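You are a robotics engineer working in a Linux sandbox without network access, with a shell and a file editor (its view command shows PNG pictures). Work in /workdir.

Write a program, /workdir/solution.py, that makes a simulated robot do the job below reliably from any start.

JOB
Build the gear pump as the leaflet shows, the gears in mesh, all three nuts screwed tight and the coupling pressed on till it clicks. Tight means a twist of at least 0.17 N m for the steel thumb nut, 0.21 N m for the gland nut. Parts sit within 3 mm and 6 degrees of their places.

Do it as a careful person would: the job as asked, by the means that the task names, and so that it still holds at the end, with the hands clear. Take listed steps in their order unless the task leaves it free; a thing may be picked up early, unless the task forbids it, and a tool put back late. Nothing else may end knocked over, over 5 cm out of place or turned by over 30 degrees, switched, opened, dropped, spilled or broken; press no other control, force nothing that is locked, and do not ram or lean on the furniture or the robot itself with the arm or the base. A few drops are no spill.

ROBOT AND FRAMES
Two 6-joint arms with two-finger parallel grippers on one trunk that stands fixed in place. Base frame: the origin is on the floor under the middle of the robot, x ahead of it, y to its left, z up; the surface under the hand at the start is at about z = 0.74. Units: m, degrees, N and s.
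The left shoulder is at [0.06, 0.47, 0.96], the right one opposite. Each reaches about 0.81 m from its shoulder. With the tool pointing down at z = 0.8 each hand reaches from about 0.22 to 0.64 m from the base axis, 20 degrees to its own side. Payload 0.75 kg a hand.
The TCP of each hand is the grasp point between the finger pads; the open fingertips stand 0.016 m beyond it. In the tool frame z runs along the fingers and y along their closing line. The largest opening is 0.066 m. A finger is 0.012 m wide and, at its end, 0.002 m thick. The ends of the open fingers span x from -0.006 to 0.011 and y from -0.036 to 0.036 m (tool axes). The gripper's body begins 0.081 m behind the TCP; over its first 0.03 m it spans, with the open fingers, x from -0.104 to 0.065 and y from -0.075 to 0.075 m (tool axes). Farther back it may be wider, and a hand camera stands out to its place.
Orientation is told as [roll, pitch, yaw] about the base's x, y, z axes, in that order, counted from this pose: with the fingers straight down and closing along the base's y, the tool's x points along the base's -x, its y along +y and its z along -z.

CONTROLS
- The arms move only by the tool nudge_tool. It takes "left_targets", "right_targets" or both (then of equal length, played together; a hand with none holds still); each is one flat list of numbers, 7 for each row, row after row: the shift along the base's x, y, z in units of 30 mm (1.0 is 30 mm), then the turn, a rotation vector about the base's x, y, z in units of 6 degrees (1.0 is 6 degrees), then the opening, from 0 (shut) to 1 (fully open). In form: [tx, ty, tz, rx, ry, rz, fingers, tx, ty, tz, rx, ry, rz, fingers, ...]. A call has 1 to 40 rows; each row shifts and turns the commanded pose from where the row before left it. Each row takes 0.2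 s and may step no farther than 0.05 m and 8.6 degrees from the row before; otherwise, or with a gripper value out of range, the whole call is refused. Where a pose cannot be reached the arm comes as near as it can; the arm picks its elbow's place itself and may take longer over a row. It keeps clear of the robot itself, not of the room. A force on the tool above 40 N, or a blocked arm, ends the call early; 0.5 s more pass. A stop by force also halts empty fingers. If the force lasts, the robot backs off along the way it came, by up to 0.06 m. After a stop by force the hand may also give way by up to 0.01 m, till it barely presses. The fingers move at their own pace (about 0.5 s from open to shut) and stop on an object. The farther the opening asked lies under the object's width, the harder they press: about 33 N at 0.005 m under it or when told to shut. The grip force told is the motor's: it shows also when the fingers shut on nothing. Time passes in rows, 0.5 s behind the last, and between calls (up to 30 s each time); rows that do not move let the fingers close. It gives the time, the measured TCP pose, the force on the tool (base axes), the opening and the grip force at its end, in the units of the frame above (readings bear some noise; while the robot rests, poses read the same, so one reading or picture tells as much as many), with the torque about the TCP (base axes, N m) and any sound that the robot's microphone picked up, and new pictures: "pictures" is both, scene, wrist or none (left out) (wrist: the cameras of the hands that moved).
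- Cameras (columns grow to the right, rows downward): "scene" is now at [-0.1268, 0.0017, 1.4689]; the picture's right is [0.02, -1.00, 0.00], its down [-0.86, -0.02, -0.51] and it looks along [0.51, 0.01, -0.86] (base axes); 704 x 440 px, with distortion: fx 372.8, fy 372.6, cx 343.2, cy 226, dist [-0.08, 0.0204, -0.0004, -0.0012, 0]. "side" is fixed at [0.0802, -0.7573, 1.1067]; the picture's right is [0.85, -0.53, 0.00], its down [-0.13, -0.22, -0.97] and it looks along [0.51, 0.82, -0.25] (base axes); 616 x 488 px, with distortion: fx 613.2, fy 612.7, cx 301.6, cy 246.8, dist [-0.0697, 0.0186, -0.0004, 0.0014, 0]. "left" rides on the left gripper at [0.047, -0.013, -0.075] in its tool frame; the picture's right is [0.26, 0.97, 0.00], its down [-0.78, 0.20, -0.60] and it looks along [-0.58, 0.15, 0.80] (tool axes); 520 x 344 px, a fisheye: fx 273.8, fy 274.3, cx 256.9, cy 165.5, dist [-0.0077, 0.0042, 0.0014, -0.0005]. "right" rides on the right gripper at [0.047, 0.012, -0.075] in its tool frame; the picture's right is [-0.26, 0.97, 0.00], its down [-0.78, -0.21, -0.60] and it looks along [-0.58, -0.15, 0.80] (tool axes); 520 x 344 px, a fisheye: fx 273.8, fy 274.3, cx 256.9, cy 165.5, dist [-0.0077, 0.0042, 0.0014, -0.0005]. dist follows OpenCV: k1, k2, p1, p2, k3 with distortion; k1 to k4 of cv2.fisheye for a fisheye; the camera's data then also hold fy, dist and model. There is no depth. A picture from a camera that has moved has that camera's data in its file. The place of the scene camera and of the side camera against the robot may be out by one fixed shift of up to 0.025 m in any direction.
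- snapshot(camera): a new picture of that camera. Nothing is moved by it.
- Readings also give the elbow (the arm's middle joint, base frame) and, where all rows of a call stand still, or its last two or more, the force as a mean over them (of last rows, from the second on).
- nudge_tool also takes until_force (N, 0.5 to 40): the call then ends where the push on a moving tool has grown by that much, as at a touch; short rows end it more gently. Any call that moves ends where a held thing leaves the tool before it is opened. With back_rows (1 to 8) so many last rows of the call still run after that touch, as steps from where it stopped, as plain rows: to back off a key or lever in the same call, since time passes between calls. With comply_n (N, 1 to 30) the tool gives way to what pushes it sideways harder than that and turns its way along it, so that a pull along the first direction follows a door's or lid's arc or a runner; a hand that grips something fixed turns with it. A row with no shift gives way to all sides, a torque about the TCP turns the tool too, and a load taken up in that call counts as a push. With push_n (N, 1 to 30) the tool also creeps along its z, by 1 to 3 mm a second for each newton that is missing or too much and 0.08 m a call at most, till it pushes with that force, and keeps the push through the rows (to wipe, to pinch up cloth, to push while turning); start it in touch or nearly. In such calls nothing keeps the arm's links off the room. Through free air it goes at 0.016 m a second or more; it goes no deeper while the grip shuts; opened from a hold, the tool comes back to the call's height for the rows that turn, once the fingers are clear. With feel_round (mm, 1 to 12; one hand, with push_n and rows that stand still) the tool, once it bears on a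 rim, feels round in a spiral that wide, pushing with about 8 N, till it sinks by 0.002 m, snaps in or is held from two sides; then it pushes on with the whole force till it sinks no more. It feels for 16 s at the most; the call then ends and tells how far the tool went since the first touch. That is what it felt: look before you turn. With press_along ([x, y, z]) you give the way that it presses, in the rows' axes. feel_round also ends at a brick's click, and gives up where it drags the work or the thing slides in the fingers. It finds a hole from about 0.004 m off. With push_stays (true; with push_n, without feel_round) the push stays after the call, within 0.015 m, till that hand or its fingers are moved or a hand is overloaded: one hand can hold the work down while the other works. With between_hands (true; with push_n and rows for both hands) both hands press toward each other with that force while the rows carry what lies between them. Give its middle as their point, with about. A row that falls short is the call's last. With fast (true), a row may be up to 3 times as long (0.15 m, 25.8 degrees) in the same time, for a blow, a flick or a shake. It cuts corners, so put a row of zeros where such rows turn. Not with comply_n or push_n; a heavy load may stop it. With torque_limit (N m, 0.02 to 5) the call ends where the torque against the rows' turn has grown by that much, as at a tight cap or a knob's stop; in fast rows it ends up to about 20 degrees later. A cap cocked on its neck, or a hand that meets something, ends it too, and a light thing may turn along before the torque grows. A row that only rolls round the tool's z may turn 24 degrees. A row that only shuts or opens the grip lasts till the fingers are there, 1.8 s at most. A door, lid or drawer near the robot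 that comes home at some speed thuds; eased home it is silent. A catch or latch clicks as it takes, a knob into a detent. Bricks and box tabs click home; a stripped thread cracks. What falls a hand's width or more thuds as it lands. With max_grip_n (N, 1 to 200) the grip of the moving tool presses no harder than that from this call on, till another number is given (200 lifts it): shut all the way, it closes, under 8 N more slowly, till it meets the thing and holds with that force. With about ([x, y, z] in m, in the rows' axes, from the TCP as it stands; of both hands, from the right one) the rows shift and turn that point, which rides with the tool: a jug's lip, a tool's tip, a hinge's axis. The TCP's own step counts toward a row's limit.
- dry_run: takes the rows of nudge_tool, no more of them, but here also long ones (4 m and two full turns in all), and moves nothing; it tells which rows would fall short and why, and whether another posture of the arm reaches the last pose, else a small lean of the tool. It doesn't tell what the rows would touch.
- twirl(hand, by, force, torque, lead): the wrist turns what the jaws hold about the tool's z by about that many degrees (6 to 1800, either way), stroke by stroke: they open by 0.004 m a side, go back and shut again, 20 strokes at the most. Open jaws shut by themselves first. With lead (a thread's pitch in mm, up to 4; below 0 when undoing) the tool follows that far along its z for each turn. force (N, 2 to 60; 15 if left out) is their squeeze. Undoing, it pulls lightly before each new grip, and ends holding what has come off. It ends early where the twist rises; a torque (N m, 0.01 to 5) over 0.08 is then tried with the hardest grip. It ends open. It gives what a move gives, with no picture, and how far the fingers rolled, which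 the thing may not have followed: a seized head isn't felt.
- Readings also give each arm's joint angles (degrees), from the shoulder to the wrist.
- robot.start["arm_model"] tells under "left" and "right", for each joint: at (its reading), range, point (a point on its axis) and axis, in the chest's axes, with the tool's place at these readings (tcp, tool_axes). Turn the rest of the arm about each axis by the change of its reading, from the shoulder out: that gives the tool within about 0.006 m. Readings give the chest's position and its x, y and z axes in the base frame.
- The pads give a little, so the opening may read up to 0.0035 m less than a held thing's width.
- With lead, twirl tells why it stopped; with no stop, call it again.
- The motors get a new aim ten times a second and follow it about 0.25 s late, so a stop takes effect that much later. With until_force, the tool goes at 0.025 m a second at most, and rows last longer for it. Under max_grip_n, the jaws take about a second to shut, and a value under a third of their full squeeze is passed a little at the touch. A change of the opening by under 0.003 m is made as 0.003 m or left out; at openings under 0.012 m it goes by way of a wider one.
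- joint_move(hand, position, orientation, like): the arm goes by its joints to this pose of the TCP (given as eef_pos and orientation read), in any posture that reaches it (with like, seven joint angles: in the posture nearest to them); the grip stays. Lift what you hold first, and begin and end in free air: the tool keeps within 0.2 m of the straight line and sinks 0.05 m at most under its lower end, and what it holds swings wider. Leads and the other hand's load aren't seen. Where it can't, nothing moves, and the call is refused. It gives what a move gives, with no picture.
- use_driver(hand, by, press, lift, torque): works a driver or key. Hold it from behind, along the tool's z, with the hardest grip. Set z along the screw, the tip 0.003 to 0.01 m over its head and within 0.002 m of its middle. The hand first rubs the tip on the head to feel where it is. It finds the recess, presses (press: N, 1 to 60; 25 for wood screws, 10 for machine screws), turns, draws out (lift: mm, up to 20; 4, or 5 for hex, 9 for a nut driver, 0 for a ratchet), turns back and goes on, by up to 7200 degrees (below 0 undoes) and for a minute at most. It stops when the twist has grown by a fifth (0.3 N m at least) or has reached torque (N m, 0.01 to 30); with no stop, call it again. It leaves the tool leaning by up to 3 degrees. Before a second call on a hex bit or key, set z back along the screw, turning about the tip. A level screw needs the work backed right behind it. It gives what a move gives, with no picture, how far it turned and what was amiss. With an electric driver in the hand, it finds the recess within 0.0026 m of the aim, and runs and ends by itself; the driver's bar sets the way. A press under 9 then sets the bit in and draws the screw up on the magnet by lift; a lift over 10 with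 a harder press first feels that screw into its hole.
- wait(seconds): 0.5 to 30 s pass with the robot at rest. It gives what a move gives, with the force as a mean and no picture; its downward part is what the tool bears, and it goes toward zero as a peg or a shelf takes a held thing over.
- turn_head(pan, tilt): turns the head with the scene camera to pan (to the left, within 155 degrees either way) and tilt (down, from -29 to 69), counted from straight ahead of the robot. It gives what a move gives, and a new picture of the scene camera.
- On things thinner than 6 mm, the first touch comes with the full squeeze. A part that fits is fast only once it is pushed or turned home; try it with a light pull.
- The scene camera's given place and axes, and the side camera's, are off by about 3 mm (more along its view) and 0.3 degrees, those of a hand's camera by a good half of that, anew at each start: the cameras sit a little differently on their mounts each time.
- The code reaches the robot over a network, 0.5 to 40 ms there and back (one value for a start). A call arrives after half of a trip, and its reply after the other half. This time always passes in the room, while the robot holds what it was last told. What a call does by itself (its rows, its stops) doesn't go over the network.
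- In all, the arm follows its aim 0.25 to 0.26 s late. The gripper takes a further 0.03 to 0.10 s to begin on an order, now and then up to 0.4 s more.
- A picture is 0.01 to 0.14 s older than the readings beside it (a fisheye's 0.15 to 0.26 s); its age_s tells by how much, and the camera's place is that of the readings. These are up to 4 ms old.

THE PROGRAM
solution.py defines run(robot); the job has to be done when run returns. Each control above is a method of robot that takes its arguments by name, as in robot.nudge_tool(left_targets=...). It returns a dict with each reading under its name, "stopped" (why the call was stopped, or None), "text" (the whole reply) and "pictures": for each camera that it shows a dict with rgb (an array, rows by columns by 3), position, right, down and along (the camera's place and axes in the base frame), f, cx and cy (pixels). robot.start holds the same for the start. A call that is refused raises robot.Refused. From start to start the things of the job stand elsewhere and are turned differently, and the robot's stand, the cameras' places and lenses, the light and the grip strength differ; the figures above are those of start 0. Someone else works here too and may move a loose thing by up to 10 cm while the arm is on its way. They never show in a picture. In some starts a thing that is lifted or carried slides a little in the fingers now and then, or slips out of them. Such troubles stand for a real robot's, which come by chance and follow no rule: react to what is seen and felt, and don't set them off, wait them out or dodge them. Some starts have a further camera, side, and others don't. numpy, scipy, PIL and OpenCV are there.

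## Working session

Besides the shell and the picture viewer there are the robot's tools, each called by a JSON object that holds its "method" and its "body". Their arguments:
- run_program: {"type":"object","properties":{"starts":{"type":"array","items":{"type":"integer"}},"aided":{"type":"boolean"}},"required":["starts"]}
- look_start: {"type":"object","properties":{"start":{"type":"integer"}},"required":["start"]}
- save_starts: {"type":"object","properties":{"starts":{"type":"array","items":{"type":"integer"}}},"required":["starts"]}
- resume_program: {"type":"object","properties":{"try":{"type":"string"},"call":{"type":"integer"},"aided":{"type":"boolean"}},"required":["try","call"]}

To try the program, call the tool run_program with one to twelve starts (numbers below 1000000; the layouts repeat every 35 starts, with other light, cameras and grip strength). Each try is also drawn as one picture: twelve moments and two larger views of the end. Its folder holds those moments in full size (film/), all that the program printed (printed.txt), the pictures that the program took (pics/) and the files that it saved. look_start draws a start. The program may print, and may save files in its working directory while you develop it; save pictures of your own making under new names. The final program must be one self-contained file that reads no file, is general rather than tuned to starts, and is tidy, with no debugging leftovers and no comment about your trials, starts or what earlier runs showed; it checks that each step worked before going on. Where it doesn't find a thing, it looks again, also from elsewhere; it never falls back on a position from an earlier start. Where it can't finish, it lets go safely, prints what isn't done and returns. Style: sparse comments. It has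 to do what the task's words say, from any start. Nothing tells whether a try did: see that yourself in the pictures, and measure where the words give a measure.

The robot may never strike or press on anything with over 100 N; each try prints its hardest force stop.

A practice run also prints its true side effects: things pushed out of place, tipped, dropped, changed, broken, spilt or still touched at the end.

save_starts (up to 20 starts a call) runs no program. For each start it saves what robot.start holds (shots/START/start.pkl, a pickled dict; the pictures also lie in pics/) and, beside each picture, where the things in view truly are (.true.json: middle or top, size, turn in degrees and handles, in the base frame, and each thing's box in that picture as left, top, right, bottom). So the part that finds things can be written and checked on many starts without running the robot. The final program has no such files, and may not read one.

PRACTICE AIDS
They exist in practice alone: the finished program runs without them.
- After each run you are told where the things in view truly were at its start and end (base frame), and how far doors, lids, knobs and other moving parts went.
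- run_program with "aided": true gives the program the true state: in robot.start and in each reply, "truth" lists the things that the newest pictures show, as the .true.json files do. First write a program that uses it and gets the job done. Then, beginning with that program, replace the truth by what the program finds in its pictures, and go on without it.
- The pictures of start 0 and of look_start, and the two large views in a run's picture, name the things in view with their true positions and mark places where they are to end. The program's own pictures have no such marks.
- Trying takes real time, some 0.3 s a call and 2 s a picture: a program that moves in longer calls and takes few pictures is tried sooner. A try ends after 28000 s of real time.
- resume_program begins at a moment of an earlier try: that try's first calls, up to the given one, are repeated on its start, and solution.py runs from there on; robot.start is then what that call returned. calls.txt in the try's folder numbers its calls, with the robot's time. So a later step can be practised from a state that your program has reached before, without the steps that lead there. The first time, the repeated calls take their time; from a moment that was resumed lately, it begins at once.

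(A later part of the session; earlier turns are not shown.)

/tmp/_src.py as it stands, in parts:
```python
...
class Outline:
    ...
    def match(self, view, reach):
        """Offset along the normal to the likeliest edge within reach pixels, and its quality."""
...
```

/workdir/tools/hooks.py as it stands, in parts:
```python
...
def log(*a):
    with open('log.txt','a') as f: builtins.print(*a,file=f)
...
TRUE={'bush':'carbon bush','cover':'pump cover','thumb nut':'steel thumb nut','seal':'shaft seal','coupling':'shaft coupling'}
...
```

{"method": "run_program", "body": {"starts": [0,1,2,3], "aided": true}}

```text
start 0: the program ran to its end; ended at 229 s after 151 calls; force stops 0; side effects: none; picture: runs/043_start0/film.png
truly, at the start (base frame, m): dowel pin middle [0.585, 0.25, 0.76], turned -90.0 degrees; dowel pin middle [0.585, 0.202, 0.76], turned -90.0 degrees; carbon bush middle [0.416, 0.087, 0.747], turned -119.0 degrees; carbon bush middle [0.363, 0.126, 0.747], turned -54.0 degrees; gear case middle [0.494, -0.177, 0.748], turned -93.0 degrees; drive gear middle [0.585, 0.364, 0.785], turned -79.0 degrees; idler gear middle [0.585, 0.304, 0.766], turned -79.0 degrees; pump cover middle [0.658, -0.192, 0.752], turned -77.0 degrees; shaft seal middle [0.473, 0.183, 0.747], turned -88.0 degrees; steel thumb nut middle [0.388, -0.088, 0.75], turned -84.0 degrees; steel thumb nut middle [0.313, -0.071, 0.75], turned -68.0 degrees; gland nut middle [0.362, -0.218, 0.75], turned -69.0 degrees; shaft coupling middle [0.389, 0.285, 0.752], turned -64.0 degrees
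truly, at the end (base frame, m): dowel pin middle [0.585, 0.25, 0.76], turned -90.0 degrees; dowel pin middle [0.494, -0.001, 0.744], turned -114.0 degrees; carbon bush middle [0.575, 0.043, 0.775], turned -17.0 degrees; carbon bush middle [0.575, 0.018, 0.775], turned 44.0 degrees; gear case middle [0.494, -0.177, 0.748], turned -93.0 degrees; drive gear middle [0.585, 0.364, 0.785], turned -79.0 degrees; idler gear middle [0.585, 0.304, 0.766], turned -79.0 degrees; pump cover middle [0.658, -0.192, 0.752], turned -77.0 degrees; shaft seal middle [0.473, 0.183, 0.747], turned -88.0 degrees; steel thumb nut middle [0.388, -0.088, 0.75], turned -84.0 degrees; steel thumb nut middle [0.313, -0.071, 0.75], turned -68.0 degrees; gland nut middle [0.362, -0.218, 0.75], turned -69.0 degrees; shaft coupling middle [0.389, 0.285, 0.752], turned -64.0 degrees
#125 dowel pin: the left arm can't reach a pose
#128 dowel pin: the left arm can't reach a pose
#130 dowel pin: the left arm can't reach a pose
#132 dowel pin: the left arm can't reach a pose
#135 dowel pin: the left arm can't reach a pose
#137 dowel pin: the left arm can't reach a pose
#139 dowel pin: the left arm can't reach a pose
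#139 stopped: the dowel pin couldn't be put on
#151 not done: dowel pin, dowel pin, gear case, drive gear, idler gear, cover, thumb nut, thumb nut, seal, gland nut, coupling

start 1: the program ran to its end; ended at 668 s after 370 calls; force stops 0; side effects: none; picture: runs/043_start1/film.png
truly, at the start (base frame, m): dowel pin middle [0.585, 0.25, 0.76], turned -90.0 degrees; dowel pin middle [0.585, 0.202, 0.76], turned -90.0 degrees; carbon bush middle [0.387, 0.159, 0.747], turned -94.0 degrees; carbon bush middle [0.509, 0.17, 0.747], turned -68.0 degrees; gear case middle [0.494, -0.134, 0.748], turned -99.0 degrees; drive gear middle [0.585, 0.364, 0.785], turned -79.0 degrees; idler gear middle [0.585, 0.304, 0.766], turned -79.0 degrees; pump cover middle [0.642, -0.192, 0.752], turned -85.0 degrees; shaft seal middle [0.517, 0.283, 0.747], turned -63.0 degrees; steel thumb nut middle [0.422, -0.124, 0.75], turned -103.0 degrees; steel thumb nut middle [0.359, -0.165, 0.75], turned -108.0 degrees; gland nut middle [0.358, -0.248, 0.75], turned -76.0 degrees; shaft coupling middle [0.405, 0.337, 0.752], turned -57.0 degrees
truly, at the end (base frame, m): dowel pin middle [0.589, 0.066, 0.786], turned 162.0 degrees; dowel pin middle [0.589, -0.006, 0.786], turned -177.0 degrees; carbon bush middle [0.575, 0.018, 0.775], turned -156.0 degrees; carbon bush middle [0.575, 0.043, 0.775], turned -124.0 degrees; gear case middle [0.584, 0.029, 0.813], turned -100.0 degrees; drive gear middle [0.585, 0.364, 0.785], turned -79.0 degrees; idler gear middle [0.585, 0.304, 0.766], turned -79.0 degrees; pump cover middle [0.642, -0.192, 0.752], turned -85.0 degrees; shaft seal middle [0.517, 0.283, 0.747], turned -63.0 degrees; steel thumb nut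 middle [0.422, -0.124, 0.75], turned -103.0 degrees; steel thumb nut middle [0.359, -0.165, 0.75], turned -108.0 degrees; gland nut middle [0.358, -0.248, 0.75], turned -76.0 degrees; shaft coupling middle [0.405, 0.337, 0.752], turned -57.0 degrees
#219 gear case: the right hand holds nothing
#253 gear case: the gear case isn't seen
#276 gear case: the gear case isn't seen
#299 gear case: the gear case isn't seen
#322 gear case: the gear case isn't seen
#345 gear case: the gear case isn't seen
#368 gear case: the gear case isn't seen
#368 stopped: the gear case couldn't be put on
#370 not done: gear case, drive gear, idler gear, cover, thumb nut, thumb nut, seal, gland nut, coupling

start 2: the program ran to its end; ended at 973 s after 704 calls; force stops 3, the hardest at 40 N; side effects: none; picture: runs/043_start2/film.png
truly, at the start (base frame, m): dowel pin middle [0.585, 0.25, 0.76], turned -90.0 degrees; dowel pin middle [0.585, 0.202, 0.76], turned -90.0 degrees; carbon bush middle [0.459, 0.083, 0.747], turned -53.0 degrees; carbon bush middle [0.53, 0.208, 0.747], turned -87.0 degrees; gear case middle [0.513, -0.19, 0.748], turned -94.0 degrees; drive gear middle [0.585, 0.364, 0.785], turned -79.0 degrees; idler gear middle [0.585, 0.304, 0.766], turned -79.0 degrees; pump cover middle [0.65, -0.183, 0.752], turned -86.0 degrees; shaft seal middle [0.451, 0.297, 0.747], turned -87.0 degrees; steel thumb nut middle [0.412, -0.001, 0.75], turned -94.0 degrees; steel thumb nut middle [0.371, -0.17, 0.75], turned -62.0 degrees; gland nut middle [0.409, -0.269, 0.75], turned -129.0 degrees; shaft coupling middle [0.403, 0.265, 0.752], turned -78.0 degrees
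truly, at the end (base frame, m): dowel pin middle [0.589, 0.066, 0.786], turned 169.0 degrees; dowel pin middle [0.589, -0.006, 0.786], turned 169.0 degrees; carbon bush middle [0.575, 0.042, 0.776], turned -74.0 degrees; carbon bush middle [0.575, 0.017, 0.775], turned -159.0 degrees; gear case middle [0.575, 0.031, 0.79], turned -90.0 degrees; drive gear middle [0.577, 0.043, 0.812], turned -165.0 degrees; idler gear middle [0.576, 0.017, 0.792], turned -140.0 degrees; pump cover middle [0.579, 0.032, 0.826], turned -86.0 degrees; shaft seal middle [0.451, 0.297, 0.747], turned -87.0 degrees; steel thumb nut middle [0.412, -0.001, 0.75], turned -94.0 degrees; steel thumb nut middle [0.578, -0.022, 0.84], turned -21.0 degrees; gland nut middle [0.409, -0.269, 0.75], turned -129.0 degrees; shaft coupling middle [0.403, 0.265, 0.752], turned -78.0 degrees
#230 gear case: stopped in row 4 (right hand): the force on the tool passed its limit at 40 N (the readings are from after the stop); the commanded pose is now the measured one
#232 gear case: stopped in row 4 (right hand): the force on the tool passed its limit at 40 N (the readings are from after the stop); the commanded pose is now the measured one
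#234 gear case: the right hand holds nothing
#447 thumb nut: the thumb nut doesn't go on
#491 thumb nut: the thumb nut doesn't go on
#534 thumb nut: the thumb nut doesn't go on
#575 thumb nut: the thumb nut doesn't go on
#616 thumb nut: the thumb nut doesn't go on
#657 thumb nut: the thumb nut doesn't go on
#698 thumb nut: the thumb nut doesn't go on
#698 stopped: the thumb nut couldn't be put on
#704 not done: thumb nut, thumb nut, seal, gland nut, coupling

start 3: the program ran to its end; ended at 456 s after 310 calls; force stops 11, the hardest at 40 N; side effects: none; picture: runs/043_start3/film.png
truly, at the start (base frame, m): dowel pin middle [0.585, 0.25, 0.76], turned -90.0 degrees; dowel pin middle [0.585, 0.202, 0.76], turned -90.0 degrees; carbon bush middle [0.485, 0.192, 0.747], turned -87.0 degrees; carbon bush middle [0.388, 0.162, 0.747], turned -67.0 degrees; gear case middle [0.531, -0.183, 0.748], turned -92.0 degrees; drive gear middle [0.585, 0.364, 0.785], turned -79.0 degrees; idler gear middle [0.585, 0.304, 0.766], turned -79.0 degrees; pump cover middle [0.664, -0.125, 0.752], turned -94.0 degrees; shaft seal middle [0.513, 0.331, 0.747], turned -117.0 degrees; steel thumb nut middle [0.373, -0.042, 0.75], turned -81.0 degrees; steel thumb nut middle [0.378, -0.132, 0.75], turned -64.0 degrees; gland nut middle [0.34, -0.197, 0.75], turned -99.0 degrees; shaft coupling middle [0.359, 0.23, 0.752], turned -81.0 degrees
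truly, at the end (base frame, m): dowel pin middle [0.589, 0.066, 0.786], turned 160.0 degrees; dowel pin middle [0.597, -0.034, 0.756], turned -38.0 degrees; carbon bush middle [0.575, 0.018, 0.775], turned -3.0 degrees; carbon bush middle [0.575, 0.043, 0.775], turned 35.0 degrees; gear case middle [0.516, -0.052, 0.757], turned -32.0 degrees; drive gear middle [0.585, 0.364, 0.785], turned -79.0 degrees; idler gear middle [0.585, 0.304, 0.766], turned -79.0 degrees; pump cover middle [0.664, -0.125, 0.752], turned -94.0 degrees; shaft seal middle [0.513, 0.331, 0.747], turned -117.0 degrees; steel thumb nut middle [0.373, -0.042, 0.75], turned -81.0 degrees; steel thumb nut middle [0.378, -0.132, 0.75], turned -64.0 degrees; gland nut middle [0.34, -0.197, 0.75], turned -99.0 degrees; shaft coupling middle [0.359, 0.23, 0.752], turned -81.0 degrees
#126 dowel pin: the left arm can't reach a pose
#129 dowel pin: the left arm can't reach a pose
#186 dowel pin: stopped in row 6 (left hand): the force on the tool passed its limit at 40 N (the readings are from after the stop); the commanded pose is now the measured one
#289 gear case: stopped in row 4 (right hand): the force on the tool passed its limit at 40 N (the readings are from after the stop); the commanded pose is now the measured one
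#292 gear case: stopped in row 4 (right hand): the force on the tool passed its limit at 40 N (the readings are from after the stop); the commanded pose is now the measured one
#294 gear case: stopped in row 3 (right hand): the force on the tool passed its limit at 40 N (the readings are from after the stop); the commanded pose is now the measured one
#297 gear case: stopped in row 2 (right hand): the force on the tool passed its limit at 40 N (the readings are from after the stop); the commanded pose is now the measured one
#299 gear case: stopped in row 4 (right hand): the force on the tool passed its limit at 40 N (the readings are from after the stop); the commanded pose is now the measured one
#301 gear case: stopped in row 5 (right hand): the force on the tool passed its limit at 40 N (the readings are from after the stop); the commanded pose is now the measured one
#303 gear case: stopped in row 3 (right hand): the force on the tool passed its limit at 40 N (the readings are from after the stop); the commanded pose is now the measured one
#303 stopped: the gear case couldn't be put on
#310 not done: gear case, drive gear, idler gear, cover, thumb nut, thumb nut, seal, gland nut, coupling
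```

```bash
cd /workdir && cut -c1-210 runs/043_start0/log.txt
```

```text
    fit #7 fixtures [ 5.4  0.5 -5.4  0.   0.  -0.2] 0.92 152 pic 1 jig [561.9  25.5 740.    0.    0.   -0.2] rack [572.2 279.4 740.    0.    0.    0.2] shift [0.   0.   5.35]
    survey #7 bush [351. 121.   0.] TRUE at [-212.   96.] foot 0 tilt 0 yaw -54.0 | mine-true [ 0.8 -1.1 -0.2]
    survey #7 bush [403.5  82.    0. ] TRUE at [-159.   57.] foot 0 tilt 0 yaw -119.0 | mine-true [ 0.4 -1.  -0.2]
    survey #7 gear case [ 481.8 -181.6   -2.5] TRUE at [ -81. -207.] foot 0 tilt 0 yaw -93.0 | mine-true [ 1.4 -0.3  0. ]
    survey #7 cover [ 645.  -195.9   12.6] TRUE at [  83. -222.] foot 0 tilt 0 yaw -77.0 | mine-true [ 0.7  0.8 -0.4]
    survey #7 thumb nut [379.5 -93.5   0. ] TRUE at [-187. -118.] foot 0 tilt 0 yaw -84.0 | mine-true [ 4.9 -1.5 -0.2]
    survey #7 thumb nut [303. -77.   0.] TRUE at [-262. -101.] foot 0 tilt 0 yaw -68.0 | mine-true [ 3.3 -2.2 -0.2]
    survey #7 seal [460.5 178.    0. ] TRUE at [-102.  153.] foot 0 tilt 0 yaw -88.0 | mine-true [ 0.2 -0.8  0. ]
    survey #7 gland nut [ 351.  -222.5    0. ] TRUE at [-213. -248.] foot 0 tilt 0 yaw -69.0 | mine-true [ 2.7 -0.6 -0.2]
    survey #7 coupling [376.5 281.5   0. ] TRUE at [-186.  255.] foot 0 tilt 0 yaw -64.0 | mine-true [-0.1  0.5  0. ]
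    fit #10 jig [11.7 -0.  -0.6  1.3  1.7 -3.4] 0.82 368 pic 2 ok
    fit #13 jig [-0.6  0.8  0.3  0.2  0.1  0. ] 0.88 382 pic 3 ok
    fit #17 jig [-0.1 -0.1 -0.3 -0.1  0.1  0.1] 0.88 335 pic 4 ok
    fit #20 jig [-0.3  0.2 -0.1  0.1  0.1  0. ] 0.79 344 pic 5 ok
    fit #24 jig [ 0.4  0.  -0.1 -0.1  0.  -0. ] 0.81 321 pic 6 ok
    fit #30 jig [ 8.4  5.5 -1.9  0.6  0.7 -1.8] 0.90 422 pic 7 ok
    fit #33 jig [ 0.2 -0.9  0.3 -0.3 -0.1  0.1] 0.85 429 pic 8 ok
    fit #36 jig [ 0.2  1.   1.   0.1  0.3 -0.1] 0.88 374 pic 9 ok
    fit #39 jig [-0.6 -0.9  0.  -0.1 -0.1  0. ] 0.89 391 pic 10 ok
    fit #42 jig [ 0.2 -0.4  0.5  0.1  0.1  0.1] 0.85 316 pic 11 ok
    fit #45 spot drive gear [ 0.3  0.1  0.  -0.  -0.  28.2] 0.57 52 pic 12 ok TRUE at [ 10. 334.] foot 4 tilt 0 yaw -79.0 | mine-true [ 0.2  0.5 -0.6]
    fit #45 spot idler gear [ 0.2 -0.1 -0.  -0.   0.  27.6] 0.50 38 pic 13 ok TRUE at [ 10. 274.] foot 4 tilt 0 yaw -79.0 | mine-true [ 0.2  0.4 -0.9]
    rack [ 10.  255.   -0.2   0.1  -0.1   0. ] teeth [np.float64(-7.9), np.float64(-8.5)]
STEP bush #45 t78
  take #45 bush left heading -123 lean 42 put -26 [351. 121.   0.]
    fit #49 spot bush [-0.8  0.7 -0.2  0.  -0.   0. ] 0.93 58 pic 14 ok TRUE at [-212.   96.] foot 0 tilt 0 yaw -54.0 | mine-true [ 0.  -0.4 -0.4]
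    fit #49 spot bush [-0.1  0.4 -0.3  0.  -0.  -0. ] 0.91 48 pic 15 ok TRUE at [-159.   57.] foot 0 tilt 0 yaw -119.0 | mine-true [ 0.3 -0.6 -0.5]
    fit #52 spot bush [ 0.  -0.1 -0.1  0.  -0.   0. ] 0.80 65 pic 16 ok TRUE at [-212.   96.] foot 0 tilt 0 yaw -54.0 | mine-true [ 0.1 -0.5 -0.6]
    fit #54 spot bush [-0.2 -0.3  0.2  0.  -0.   0. ] 0.81 67 pic 17 ok TRUE at [-212.   96.] foot 0 tilt 0 yaw -54.0 | mine-true [-0.1 -0.8 -0.4]
  shut #55 [0.1 0.5 0.1] w 14.5 33.1
    fit #58 held bush [ 0.   0.1  0.1  1.7 -1.  -0. ] 0.85 45 pic 18 near 0.85 far 0.94 lean 44.1 TRUE at [-213.   96.] foot 50 tilt 0 yaw -54.0 | mine-true [ 0.2 -0.3 -0.9]
  insert #58 bush
      #62 line/hover     [-2.8 -1.5 30.6] [-0.2  7.5 -0.4] F [-0. -0.  5.]
    fit #63 jig [-0.4  0.2 -0.2 -0.   0.  -0.1] 0.83 355 pic 19 ok
    fit #63 held bush [ 0.2  0.4 -0.5 -4.9  3.2 -0. ] 0.89 48 pic 20 near 0.89 far 0.89 lean 38.2 TRUE at [ -2. -13.] foot 70 tilt 2 yaw 44.0 | mine-true [-0.4  0.4 -0.5]
      #64 line/insert    [-5.3  1.1 17.8] [ 0.2  7.9 -0.1] F [-15.  14.   2.]
      #65 line/hover     [-4.8  0.5 10.8] [ 0.1  8.  -0.1] F [-11.  10.   2.]
    fit #66 jig [ 0.1 -0.2  0.1 -0.   0.  -0. ] 0.81 362 pic 21 ok
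    fit #66 held bush [ 0.   0.1  0.   0.7 -0.4 -0. ] 0.74 40 pic 22 near 0.74 far 0.74 lean 39.0 TRUE at [ -2. -12.] foot 52 tilt 8 yaw 45.0 | mine-true [-0.9  0.2 -0.1]
      #67 line/rake      [-3.2  0.   6.8] [ 0.   7.8 -0.2] F [ 8. -8. -0.]
      #68 rake/insert    [-0.9 -0.6 -0.6] [-0.   7.6 -0.3] F [-6.  7.  3.]
      #69 slide/rake     [-0.9 -0.5 -3.5] [ 0.   7.9 -0.2] F [-16.  14.   3.]
      #70 sink/insert    [-0.6 -0.2 -5.7] [-0.1  0.2 -0.1] F [ 15. -15.  -5.]
  release #70 bush
    fit #74 jig [-0.  -0.2  0.2 -0.  -0.   0. ] 0.80 306 pic 23 ok
    fit #74 shade [0. 0. 0. 0. 0. 0.] 0.00 0 pic 24 -> 0.0 TRUE at [  0. -12.] foot 28 tilt 0 yaw 44.0 | mine-true [ 0.  -0.5 -0.2]
STEP bush #74 t122
  take #74 bush left heading -121 lean 42 put -17 [403.4  82.4  -0. ]
    fit #79 spot bush [ 0.5 -0.3 -0.3  0.  -0.   0. ] 0.90 56 pic 25 ok TRUE at [-159.   57.] foot 0 tilt 0 yaw -119.0 | mine-true [ 0.8 -0.9 -0.8]
    fit #82 spot bush [-0.2 -0.1  0.1  0.  -0.  -0. ] 0.82 67 pic 26 ok TRUE at [-159.   57.] foot 0 tilt 0 yaw -119.0 | mine-true [ 0.7 -1.  -0.6]
    fit #84 spot bush [ 0.1  0.  -0.3  0.  -0.   0. ] 0.85 68 pic 27 ok TRUE at [-159.   57.] foot 0 tilt 0 yaw -119.0 | mine-true [ 0.7 -1.  -0.9]
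  shut #85 [ 3.6 -0.3  1. ] w 14.2 33.0
    fit #88 held bush [ 0.3  0.9  2.2  1.5 -0.9 -0. ] 0.89 45 pic 28 near 0.76 far 0.89 lean 43.7 TRUE at [-155.   55.] foot 52 tilt 0 yaw -121.0 | mine-true [ 0.8 -0.  -0.6]
  insert #88 bush
      #92 line/hover     [-4.5  0.6 28.4] [-0.2  8.   0.2] F [ 1. -2.  3.]
    fit #93 jig [-0.2  0.  -0.2  0.   0.  -0. ] 0.80 351 pic 29 ok
    fit #93 held bush [-0.1  0.  -0.3 -1.5  1.  -0. ] 0.74 38 pic 30 near 0.74 far 0.77 lean 41.9 TRUE at [-2. 14.] foot 68 tilt 7 yaw -17.0 | mine-true [-1.   0.2  0.4]
      #94 line/insert    [-6.2  1.6 15.6] [0.  8.1 0.1] F [-12.  11.   2.]
      #95 line/hover     [-4.7  1.8 10.3] [0.1 7.9 0.2] F [-10.  11.   2.]
    fit #96 jig [-0.3  0.   0.  -0.   0.1  0. ] 0.76 327 pic 31 ok
    fit #96 held bush [-0.1 -0.1 -0.  -0.2  0.3 -0. ] 0.68 35 pic 32 near 0.68 far 0.68 lean 41.6 TRUE at [-1. 15.] foot 51 tilt 8 yaw -17.0 | mine-true [-1.7  0.   0.1]
      #97 line/rake      [-3.9  1.5  3.5] [0.3 8.1 0.2] F [-11.  10.   3.]
      #98 rake/insert    [-1.8 -0.2 -1.4] [ 0.1  7.9 -0.1] F [-11.  10.   3.]
      #99 slide/rake     [-1.8 -0.4 -2.5] [ 0.   7.9 -0.1] F [-10.   9.   3.]
      #100 slide/rake     [-1.  -0.  -2.9] [ 0.3  8.  -0. ] F [-19.  17.   6.]
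      #101 sink/insert    [-0.6  0.  -4.3] [0.  0.4 0. ] F [  8. -11.  -4.]
      #102 line/sink      [-0.7 -0.  -4.2] [-0.   0.2 -0.2] F [  9. -10.  -6.]
  release #102 bush
    fit #106 jig [-0.2  0.  -0.  -0.   0.   0. ] 0.78 282 pic 33 ok
    fit #106 shade [0. 0. 0. 0. 0. 0.] 0.00 0 pic 34 -> 0.0 TRUE at [ 0. 13.] foot 28 tilt 0 yaw -17.0 | mine-true [ 0.  -0.5 -0.2]
STEP dowel pin #106 t168
  take #106 dowel pin left heading 38 lean 42 put -55 [572.4 198.   -0.1]
    fit #111 spot dowel pin [-0.1 -0.3 -0.2  0.  -0.  -0. ] 0.33 10 pic 35 NO TRUE at [ 10. 172.] foot 2 tilt 0 yaw -90.0 | mine-true [ 0.   0.5 -0.3]
    fit #114 spot dowel pin [-0.  -0.3 -0.1  0.  -0.   0. ] 0.31 14 pic 36 NO TRUE at [ 10. 172.] foot 2 tilt 0 yaw -90.0 | mine-true [ 0.   0.5 -0.3]
    fit #116 spot dowel pin [-0.2  0.   0.   0.  -0.   0. ] 0.72 35 pic 37 ok TRUE at [ 10. 172.] foot 2 tilt 0 yaw -90.0 | mine-true [-0.2  0.5 -0.3]
  shut #117 [ 0.4 -0.7 -0.5] w 6.7 33.2
    fit #120 held dowel pin [-2.  -1.8 -5.  -2.4  2.7 -0. ] 0.71 33 pic 38 near 0.58 far 0.71 lean 45.6 TRUE at [ 10. 172.] foot 45 tilt 2 yaw -84.0 | mine-true [-2.1 -2.   1.7]
  insert #120 dowel pin
      #124 line/hover     [-2.1  0.4 29. ] [0.1 4.  0. ] F [ 2. -2.  4.]
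    fit #125 jig [ 0.9 -1.2 -1.1 -0.4  0.2 -0.2] 0.77 111 pic 39 ok
    fit #125 held dowel pin [  1.2   0.8  -4.9   9.1 -10.    0.1] 0.87 42 pic 40 near 0.76 far 0.87 lean 32.1 TRUE at [ 15. -37.] foot 66 tilt 1 yaw -178.0 | mine-true [-1.1  0.6 -1.9]
!! #125 dowel pin: the left arm can't reach a pose
  insert #125 dowel pin
!! #128 dowel pin: the left arm can't reach a pose
  insert #128 dowel pin
!! #130 dowel pin: the left arm can't reach a pose
  insert #130 dowel pin
!! #132 dowel pin: the left arm can't reach a pose
  insert #132 dowel pin
!! #135 dowel pin: the left arm can't reach a pose
  insert #135 dowel pin
!! #137 dowel pin: the left arm can't reach a pose
  insert #137 dowel pin
!! #139 dowel pin: the left arm can't reach a pose
!! #139 stopped: the dowel pin couldn't be put on
  set_aside #139 dowel pin
  put_down #139 dowel pin
    fit #143 held dowel pin [ 0.3 -0.1  0.   0.2  1.  -0. ] 0.48 22 pic 41 near 0.48 far 0.47 lean 32.8 TRUE at [-96. -26.] foot 26 tilt 11 yaw -148.0 | mine-true [-1.   0.1 -2.2]
  release #145 dowel pin
!! #151 not done: dowel pin, dowel pin, gear case, drive gear, idler gear, cover, thumb nut, thumb nut, seal, gland nut, coupling
END #151 t229
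```

```bash
cd /workdir && cat > tools/lg.sh <<'E'
#!/bin/sh
# lg.sh RUN FROM TO : the log between two call numbers, shortened
awk -v a="$2" -v b="${3:-99999}" '{ if (match($0,/#[0-9]+/)) n=substr($0,RSTART+1,RLENGTH-1)+0; if (n>=a && n<=b) print }' runs/$1/log.txt | sed -e 's/  */ /g' -e 's/\[ /[/g' -e 's/\. / /g' -e 's/\.\]/]/g' -e 's/mine-true/d/' -e 's/TRUE at/T/' | cut -c1-200
E
chmod +x tools/lg.sh; tools/lg.sh 043_start1 105 256
```

```text
 fit #109 spot dowel pin [-1.1 0.1 -0.5 -0 -0 -0 ] 0.59 18 pic 34 ok T [10 172] foot 2 tilt 0 yaw -90.0 | d [1.1 0.1 -0.4]
 fit #112 spot dowel pin [-0.3 0.2 0 -0 -0 0 ] 0.49 22 pic 35 ok T [10 172] foot 2 tilt 0 yaw -90.0 | d [0.9 0.2 -0.4]
 fit #114 spot dowel pin [-0.5 -0.1 0.3 -0 -0 0 ] 0.85 42 pic 36 ok T [10 172] foot 2 tilt 0 yaw -90.0 | d [0.3 0.2 -0.1]
 shut #115 [-0.8 -0.6 -1.6] w 6.8 33.3
 fit #118 held dowel pin [-0.1 -0 -0 -0.7 0.6 -0 ] 0.56 17 pic 37 near 0.56 far 0.64 lean 42.6 T [10 172] foot 54 tilt 0 yaw -91.0 | d [-0.1 0.3 -1.6]
 insert #118 dowel pin
 #122 line/hover [-2.7 -1.1 28.2] [-0.1 3.7 0.1] F [-11 9 2]
 fit #123 jig [0.4 0 -0.6 -0 -0.1 -0.2] 0.87 146 pic 38 ok
 fit #123 held dowel pin [-0.1 0 -0 0.4 -0.6 -0 ] 0.98 28 pic 39 near 0.98 far 0.98 lean 41.9 T [12 -35] foot 71 tilt 2 yaw -177.0 | d [0.4 -0.5 -0.6]
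 #124 line/insert [-1.9 -0.5 17.9] [-0.1 3.9 -0.1] F [-13 9 2]
 #125 line/hover [-1.9 0.2 11.1] [0.1 3.9 -0.1] F [-0 0 3]
 fit #126 jig [0.4 -0.4 -0.8 -0.2 0.3 -0.5] 0.84 211 pic 40 ok
 fit #126 held dowel pin [-0.1 0.1 0.1 0.3 -0.4 0 ] 0.92 28 pic 41 near 0.92 far 0.97 lean 41.4 T [13 -35] foot 53 tilt 3 yaw -178.0 | d [0.5 -0.1 -0.4]
 #127 line/rake [-2.9 -0.8 3.9] [-0.2 4.1 -0.1] F [-15 12 2]
 #128 rake/insert [0.4 0.5 -1 ] [-0.1 3.7 0.2] F [-17 13 3]
 #129 rake/insert [0.9 0.3 -1.3] [-0 3.9 0.1] F [-20 15 5]
 #130 line/rise [0.5 0.4 6.7] [-0 4.2 0.1] F [3 -2 -7]
 #131 line/insert [-3.2 -0.8 18.2] [0.1 3.8 -0 ] F [21 -16 -4]
 #132 line/hover [-1.8 -0.6 9.8] [0.1 3.6 -0.2] F [-8 6 2]
 fit #133 jig [0.3 -0.4 -0.2 -0.2 0.3 -0.5] 0.82 214 pic 42 ok
 fit #133 held dowel pin [-0.1 -0 -0.1 -0.7 1 -0 ] 0.84 24 pic 43 near 0.84 far 0.84 lean 42.6 T [13 -35] foot 52 tilt 4 yaw -177.0 | d [0.1 -0.6 -0.3]
 #134 line/rake [-3.1 -1.3 3.1] [-0.2 4.2 -0.1] F [19 -16 -6]
 #135 rake/insert [-0.9 0.3 -1.1] [0.2 3.7 0 ] F [-14 10 4]
 #136 rake/insert [-0.4 0 -5.6] [-0.1 3.8 -0.1] F [4 -3 3]
 #137 sink/insert [-0.1 -0.2 -10.5] [-0 0.5 0.1] F [17 -12 -6]
 #138 line/sink [-0.3 -0.2 -11.9] [-0.1 0.2 0 ] F [7 -5 -1]
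 release #138 dowel pin
 fit #142 jig [0.3 0.1 0 -0.3 0.1 -0.2] 0.84 142 pic 44 ok
 fit #142 height dowel pin [-0 0 0.2 0.1 0.1 0 ] 0.82 29 pic 45 -> 0.2 T [14 -36] foot 28 tilt 0 yaw -177.0 | d [0 -0 0.2]
STEP dowel pin #142 t212
 take #142 dowel pin left heading 48 lean 38 put -54 [589.8 239.2 0 ]
 fit #147 spot dowel pin [-1 -0.1 -0.4 0 -0 0 ] 0.45 13 pic 46 NO T [10 220] foot 2 tilt 0 yaw -90.0 | d [2.2 -0 0.2]
 fit #150 spot dowel pin [-1 1 0.1 -0 -0 0 ] 0.39 17 pic 47 NO T [10 220] foot 2 tilt 0 yaw -90.0 | d [2.2 -0 0.2]
 fit #153 spot dowel pin [-1.5 0.4 -0.2 -0 -0.1 -0 ] 0.78 38 pic 48 ok T [10 220] foot 2 tilt 0 yaw -90.0 | d [0.7 0.4 -0 ]
 shut #154 [0.8 0.5 -1.3] w 6.8 32.7
 fit #157 held dowel pin [-0.2 -0 -0.2 -1 0.8 -0 ] 0.69 23 pic 49 near 0.69 far 0.72 lean 39.3 T [11 221] foot 54 tilt 1 yaw -95.0 | d [0.2 -0.4 -1.3]
 insert #157 dowel pin
 #161 line/hover [-2.6 0.1 29.3] [0.2 3.9 -0.1] F [2 -1 3]
 fit #162 jig [0 0.3 0.4 0 -0.1 0.3] 0.89 276 pic 50 ok
 fit #162 held dowel pin [-0.1 -0.1 0 -0.3 -0.1 -0 ] 0.96 32 pic 51 near 0.96 far 0.96 lean 39.5 T [13 37] foot 71 tilt 4 yaw 162.0 | d [0.1 0.2 -1.2]
 #163 line/insert [-2.7 -0.1 17.7] [-0 4.3 -0.1] F [-2 1 3]
 #164 line/hover [-1.8 0.2 10.5] [0.1 4.1 -0.2] F [1 -1 4]
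 fit #165 jig [0 -0 -0.3 -0 -0 -0 ] 0.91 318 pic 52 ok
 fit #165 held dowel pin [0 -0 0.1 0.1 -0.3 -0 ] 0.72 13 pic 53 near 0.72 far 0.74 lean 39.2 T [14 37] foot 52 tilt 4 yaw 162.0 | d [-0.2 -0.4 -0.7]
 #166 line/rake [-2.3 0.6 5.7] [-0.1 3.9 0.2] F [1 0 3]
 #167 rake/insert [-0.2 0.2 -1.1] [-0 3.6 0.4] F [-10 7 3]
 #168 rake/insert [0.1 0.1 -5 ] [0 4.1 -0.1] F [-5 3 5]
 #169 sink/insert [0.3 -0 -9 ] [-0.2 0.2 0.1] F [14 -9 -5]
 #170 line/sink [0.5 0.1 -13 ] [-0 -0 -0] F [-1 -0 3]
 release #170 dowel pin
 fit #174 jig [-0.1 -0.1 -0.1 -0.1 0.1 -0.1] 0.89 259 pic 54 ok
 fit #174 height dowel pin [0.2 -0.2 0 -0 0 -0 ] 0.69 13 pic 55 -> 0.0 T [14 36] foot 28 tilt 0 yaw 162.0 | d [-0.2 -0.2 0 ]
STEP gear case #174 t258
 survey #178 gear case [497.3 -144.2 -8.6] T [-81 -164] foot 0 tilt 0 yaw -99.0 | d [0.9 0.5 0 ]
 survey #178 cover [644.3 -202 5.3] T [67 -222] foot 0 tilt 0 yaw -85.0 | d [-0 0.8 -0.4]
 survey #178 thumb nut [429 -137 0] T [-153 -154] foot 0 tilt 0 yaw -103.0 | d [4.6 -2.3 -0.2]
 survey #178 thumb nut [364.5 -177.5 0 ] T [-216 -195] foot 0 tilt 0 yaw -108.0 | d [3.2 -1.8 -0.2]
 survey #178 seal [519 271 0] T [-58 253] foot 0 tilt 0 yaw -63.0 | d [-0.6 -1.2 0 ]
 survey #178 gland nut [361.5 -258.5 0 ] T [-217 -278] foot 0 tilt 0 yaw -76.0 | d [1.2 0.2 -0.2]
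 survey #178 coupling [411 329.5 0 ] T [-170 307] foot 0 tilt 0 yaw -57.0 | d [3.4 3.2 0 ]
 fit #181 spot gear case [-0.4 -0.9 -0.4 -0 0 -0.2] 0.78 234 pic 56 ok T [-81 -164] foot 0 tilt 0 yaw -99.0 | d [0.4 -0.4 -0.4]
 fit #181 spot cover [-0.2 -1.2 -0.1 0 -0 0.2] 0.91 90 pic 57 ok T [67 -222] foot 0 tilt 0 yaw -85.0 | d [-0.1 -0.4 -0.5]
 fit #181 spot thumb nut [4.8 1.7 0 -0 0 -0 ] 0.41 6 pic 58 NO T [-153 -154] foot 0 tilt 0 yaw -103.0 | d [4.6 -2.3 -0.2]
 fit #181 spot thumb nut [0 0 0 0 0 0] 0.00 0 pic 59 NO T [-216 -195] foot 0 tilt 0 yaw -108.0 | d [3.2 -1.8 -0.2]
 take #181 gear case right heading -9 lean 45 put None [496.8 -145.1 -8.8]
 fit #185 spot gear case [0.9 -0.5 0.7 0 0 -0.1] 0.95 314 pic 60 ok T [-81 -164] foot 0 tilt 0 yaw -99.0 | d [1.2 -1 0.3]
 fit #185 spot thumb nut [0 0 0 0 0 0] 0.00 0 pic 61 NO T [-153 -154] foot 0 tilt 0 yaw -103.0 | d [4.6 -2.3 -0.2]
 fit #188 spot gear case [0 -0 -0 -0 -0.1 -0 ] 0.90 385 pic 62 ok T [-81 -164] foot 0 tilt 0 yaw -99.0 | d [1.2 -1 0.3]
 fit #191 spot gear case [0.3 0.2 0 -0 -0.1 -0.1] 0.85 346 pic 63 ok T [-81 -164] foot 0 tilt 0 yaw -99.0 | d [1.6 -0.8 0.3]
 fit #193 spot gear case [0.1 0.1 -0.2 0.1 0 0.8] 0.82 329 pic 64 ok T [-81 -164] foot 0 tilt 0 yaw -98.0 | d [1.7 -0.8 0.2]
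 fit #196 held gear case [0.2 -0.1 0.6 0.7 -1.9 -0.4] 0.21 83 pic 65 near 0.21 far 0.25 lean 45.3 T [-75 -165] foot 37 tilt 12 yaw -104.0 | d [-4.8 0.3 3.6]
 #199 line/hover [-6.6 0.5 29.6] [3.2 -2.6 0.2] F [-0 -0 -1]
 fit #200 jig [1.5 -0.1 0.2 0.2 0.1 -0.5] 0.74 39 pic 66 ok
 fit #200 held gear case [0 0.2 0.2 0 -0.2 0.5] 0.19 75 pic 67 near 0.19 far 0.21 lean 45.3 T [0 -4] foot 102 tilt 12 yaw -96.0 | d [-5.9 -0.4 3.1]
 #201 line/hover [-5.2 1.7 15.6] [3.3 -2.6 0.3] F [-11 -12 -2]
 fit #202 jig [-0.5 0 0.3 0.1 -0.1 0.2] 0.75 86 pic 68 ok
 fit #202 held gear case [0.2 -0.1 0.3 -0.4 -0.8 -1 ] 0.16 65 pic 69 near 0.16 far 0.18 lean 45.3 T [1 -2] foot 88 tilt 12 yaw -96.0 | d [-5.9 -0.8 3.3]
 #203 line/rake [-5.1 2.1 3.6] [3.5 -2.5 0.3] F [-1 -1 -0]
 #204 rake/insert [-1.3 0 0.7] [3.3 -2.9 -0 ] F [-4 -6 0]
 #205 slide/rake [-1.2 0.1 0.5] [3.3 -3 -0.1] F [-12 -14 -0]
 #206 slide/rake [-0 0.8 -0.1] [3.3 -2.9 -0.3] F [-18 -18 2]
 #207 slide/rake [0.2 0.7 -0.2] [3.2 -2.7 -0.4] F [-20 -20 4]
 #208 slide/rake [0.4 0.4 -0.3] [3.1 -2.5 -0.6] F [-24 -24 5]
 #209 slide/rake [1.6 -0.3 -1 ] [3.1 -2.2 -0.8] F [-25 -24 5]
 #210 slide/rake [2.9 -1.4 -1.3] [3 -2.1 -0.9] F [-25 -26 5]
 #211 rake/insert [2.7 -1.7 -5.4] [3.7 -3.1 -0.9] F [-1 0 2]
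 #212 insert/put_on [2.1 -2.1 -2.4] [0.6 -0.3 -1.6] F [-19 -21 2]
 #213 insert/put_on [2.3 -2.5 -1.2] [0 -0.1 -0.5] F [11 17 -8]
 #214 insert/put_on [2.4 -2.4 -0.4] [-0.2 0.1 -1.7] F [-10 -11 5]
 #215 insert/put_on [2.4 -2.5 -0.5] [-0.3 -0 0.4] F [11 17 -7]
 #216 insert/put_on [2.5 -2.6 -0.7] [-0.1 -0.2 -2.6] F [-18 -21 4]
 #217 insert/put_on [5.2 -6.6 0.7] [0.9 -1.3 0.5] F [17 21 -8]
 # 218 nudge_tool | stopped in row 3 (right hand): the held thing left the tool; the commanded pose is now the measured one
 #219 insert/put_on [6.4 0.5 6.1] [0.1 -1.2 -1.5] F [2 4 -5]
!! #219 gear case: the right hand holds nothing
 release #219 gear case
 fit #223 jig [0.1 0 0.2 -0.1 0.3 -0.3] 0.69 4 pic 70 NO
 fit #223 height gear case [0 -0 12.2 0 -0 -0.2] 0.15 9 pic 71 -> None T [9 -1] foot 60 tilt 6 yaw -100.0 | d [-9 1 -23]
 fit #226 jig [0.1 -0 -0.1 -0 -0.1 -0.1] 0.47 149 pic 72 NO
 fit #226 height gear case [0.4 -0.2 4.4 -0.2 0.2 0.9] 0.20 52 pic 73 -> None T [9 -1] foot 60 tilt 6 yaw -100.0 | d [-9 1 -23]
 fit #229 jig [0.2 -0.1 0.1 -0 0.2 0.1] 0.53 170 pic 74 NO
 fit #229 height gear case [-0.4 -0.3 1.3 0.1 -0.2 0 ] 0.18 55 pic 75 -> None T [9 -1] foot 60 tilt 6 yaw -100.0 | d [-9 1 -23]
 survey #233 gear case None T [9 -1] foot 60 tilt 6 yaw -100.0 | d [-9 1 -23]
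 survey #233 cover [644.3 -203.2 5.5] T [67 -222] foot 0 tilt 0 yaw -85.0 | d [-0.1 -0.4 -0.5]
 survey #233 thumb nut [429 -137 0] T [-153 -154] foot 0 tilt 0 yaw -103.0 | d [4.6 -2.3 -0.2]
 survey #233 thumb nut [364.5 -177.5 0 ] T [-216 -195] foot 0 tilt 0 yaw -108.0 | d [3.2 -1.8 -0.2]
 survey #233 seal [519 271 0] T [-58 253] foot 0 tilt 0 yaw -63.0 | d [-0.6 -1.2 0 ]
 survey #233 gland nut [361.5 -258.5 0 ] T [-217 -278] foot 0 tilt 0 yaw -76.0 | d [1.2 0.2 -0.2]
 survey #233 coupling [411 329.5 0 ] T [-170 307] foot 0 tilt 0 yaw -57.0 | d [3.4 3.2 0 ]
 survey #234 gear case None T [9 -1] foot 60 tilt 6 yaw -100.0 | d [-9 1 -23]
 survey #234 cover [644.3 -203.2 5.5] T [67 -222] foot 0 tilt 0 yaw -85.0 | d [-0.1 -0.4 -0.5]
 survey #234 thumb nut [429 -137 0] T [-153 -154] foot 0 tilt 0 yaw -103.0 | d [4.6 -2.3 -0.2]
 survey #234 thumb nut [364.5 -177.5 0 ] T [-216 -195] foot 0 tilt 0 yaw -108.0 | d [3.2 -1.8 -0.2]
 survey #234 seal [519 271 0] T [-58 253] foot 0 tilt 0 yaw -63.0 | d [-0.6 -1.2 0 ]
 survey #234 gland nut [361.5 -258.5 0 ] T [-217 -278] foot 0 tilt 0 yaw -76.0 | d [1.2 0.2 -0.2]
 survey #234 coupling [411 329.5 0 ] T [-170 307] foot 0 tilt 0 yaw -57.0 | d [3.4 3.2 0 ]
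 survey #235 gear case None T [9 -1] foot 60 tilt 6 yaw -100.0 | d [-9 1 -23]
 survey #235 cover [644.3 -203.2 5.5] T [67 -222] foot 0 tilt 0 yaw -85.0 | d [-0.1 -0.4 -0.5]
 survey #235 thumb nut [429 -137 0] T [-153 -154] foot 0 tilt 0 yaw -103.0 | d [4.6 -2.3 -0.2]
 survey #235 thumb nut [364.5 -177.5 0 ] T [-216 -195] foot 0 tilt 0 yaw -108.0 | d [3.2 -1.8 -0.2]
 survey #235 seal [519 271 0] T [-58 253] foot 0 tilt 0 yaw -63.0 | d [-0.6 -1.2 0 ]
 survey #235 gland nut [361.5 -258.5 0 ] T [-217 -278] foot 0 tilt 0 yaw -76.0 | d [1.2 0.2 -0.2]
 survey #235 coupling [411 329.5 0 ] T [-170 307] foot 0 tilt 0 yaw -57.0 | d [3.4 3.2 0 ]
 survey #236 gear case None T [9 -1] foot 60 tilt 6 yaw -100.0 | d [-9 1 -23]
 survey #236 cover [644.3 -203.2 5.5] T [67 -222] foot 0 tilt 0 yaw -85.0 | d [-0.1 -0.4 -0.5]
 survey #236 thumb nut [429 -137 0] T [-153 -154] foot 0 tilt 0 yaw -103.0 | d [4.6 -2.3 -0.2]
 survey #236 thumb nut [364.5 -177.5 0 ] T [-216 -195] foot 0 tilt 0 yaw -108.0 | d [3.2 -1.8 -0.2]
 survey #236 seal [519 271 0] T [-58 253] foot 0 tilt 0 yaw -63.0 | d [-0.6 -1.2 0 ]
 survey #236 gland nut [361.5 -258.5 0 ] T [-217 -278] foot 0 tilt 0 yaw -76.0 | d [1.2 0.2 -0.2]
 survey #236 coupling [411 329.5 0 ] T [-170 307] foot 0 tilt 0 yaw -57.0 | d [3.4 3.2 0 ]
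 survey #239 gear case None T [9 -1] foot 60 tilt 6 yaw -100.0 | d [-9 1 -23]
 survey #242 gear case None T [9 -1] foot 60 tilt 6 yaw -100.0 | d [-9 1 -23]
 survey #245 gear case None T [9 -1] foot 60 tilt 6 yaw -100.0 | d [-9 1 -23]
 survey #250 gear case None T [9 -1] foot 60 tilt 6 yaw -100.0 | d [-9 1 -23]
 survey #253 gear case None T [9 -1] foot 60 tilt 6 yaw -100.0 | d [-9 1 -23]
!! #253 gear case: the gear case isn't seen
 survey #256 gear case None T [9 -1] foot 60 tilt 6 yaw -100.0 | d [-9 1 -23]
 survey #256 cover [644.3 -203.2 5.5] T [67 -222] foot 0 tilt 0 yaw -85.0 | d [-0.1 -0.4 -0.5]
 survey #256 thumb nut [429 -137 0] T [-153 -154] foot 0 tilt 0 yaw -103.0 | d [4.6 -2.3 -0.2]
 survey #256 thumb nut [364.5 -177.5 0 ] T [-216 -195] foot 0 tilt 0 yaw -108.0 | d [3.2 -1.8 -0.2]
 survey #256 seal [519 271 0] T [-58 253] foot 0 tilt 0 yaw -63.0 | d [-0.6 -1.2 0 ]
 survey #256 gland nut [361.5 -258.5 0 ] T [-217 -278] foot 0 tilt 0 yaw -76.0 | d [1.2 0.2 -0.2]
 survey #256 coupling [411 329.5 0 ] T [-170 307] foot 0 tilt 0 yaw -57.0 | d [3.4 3.2 0 ]
```

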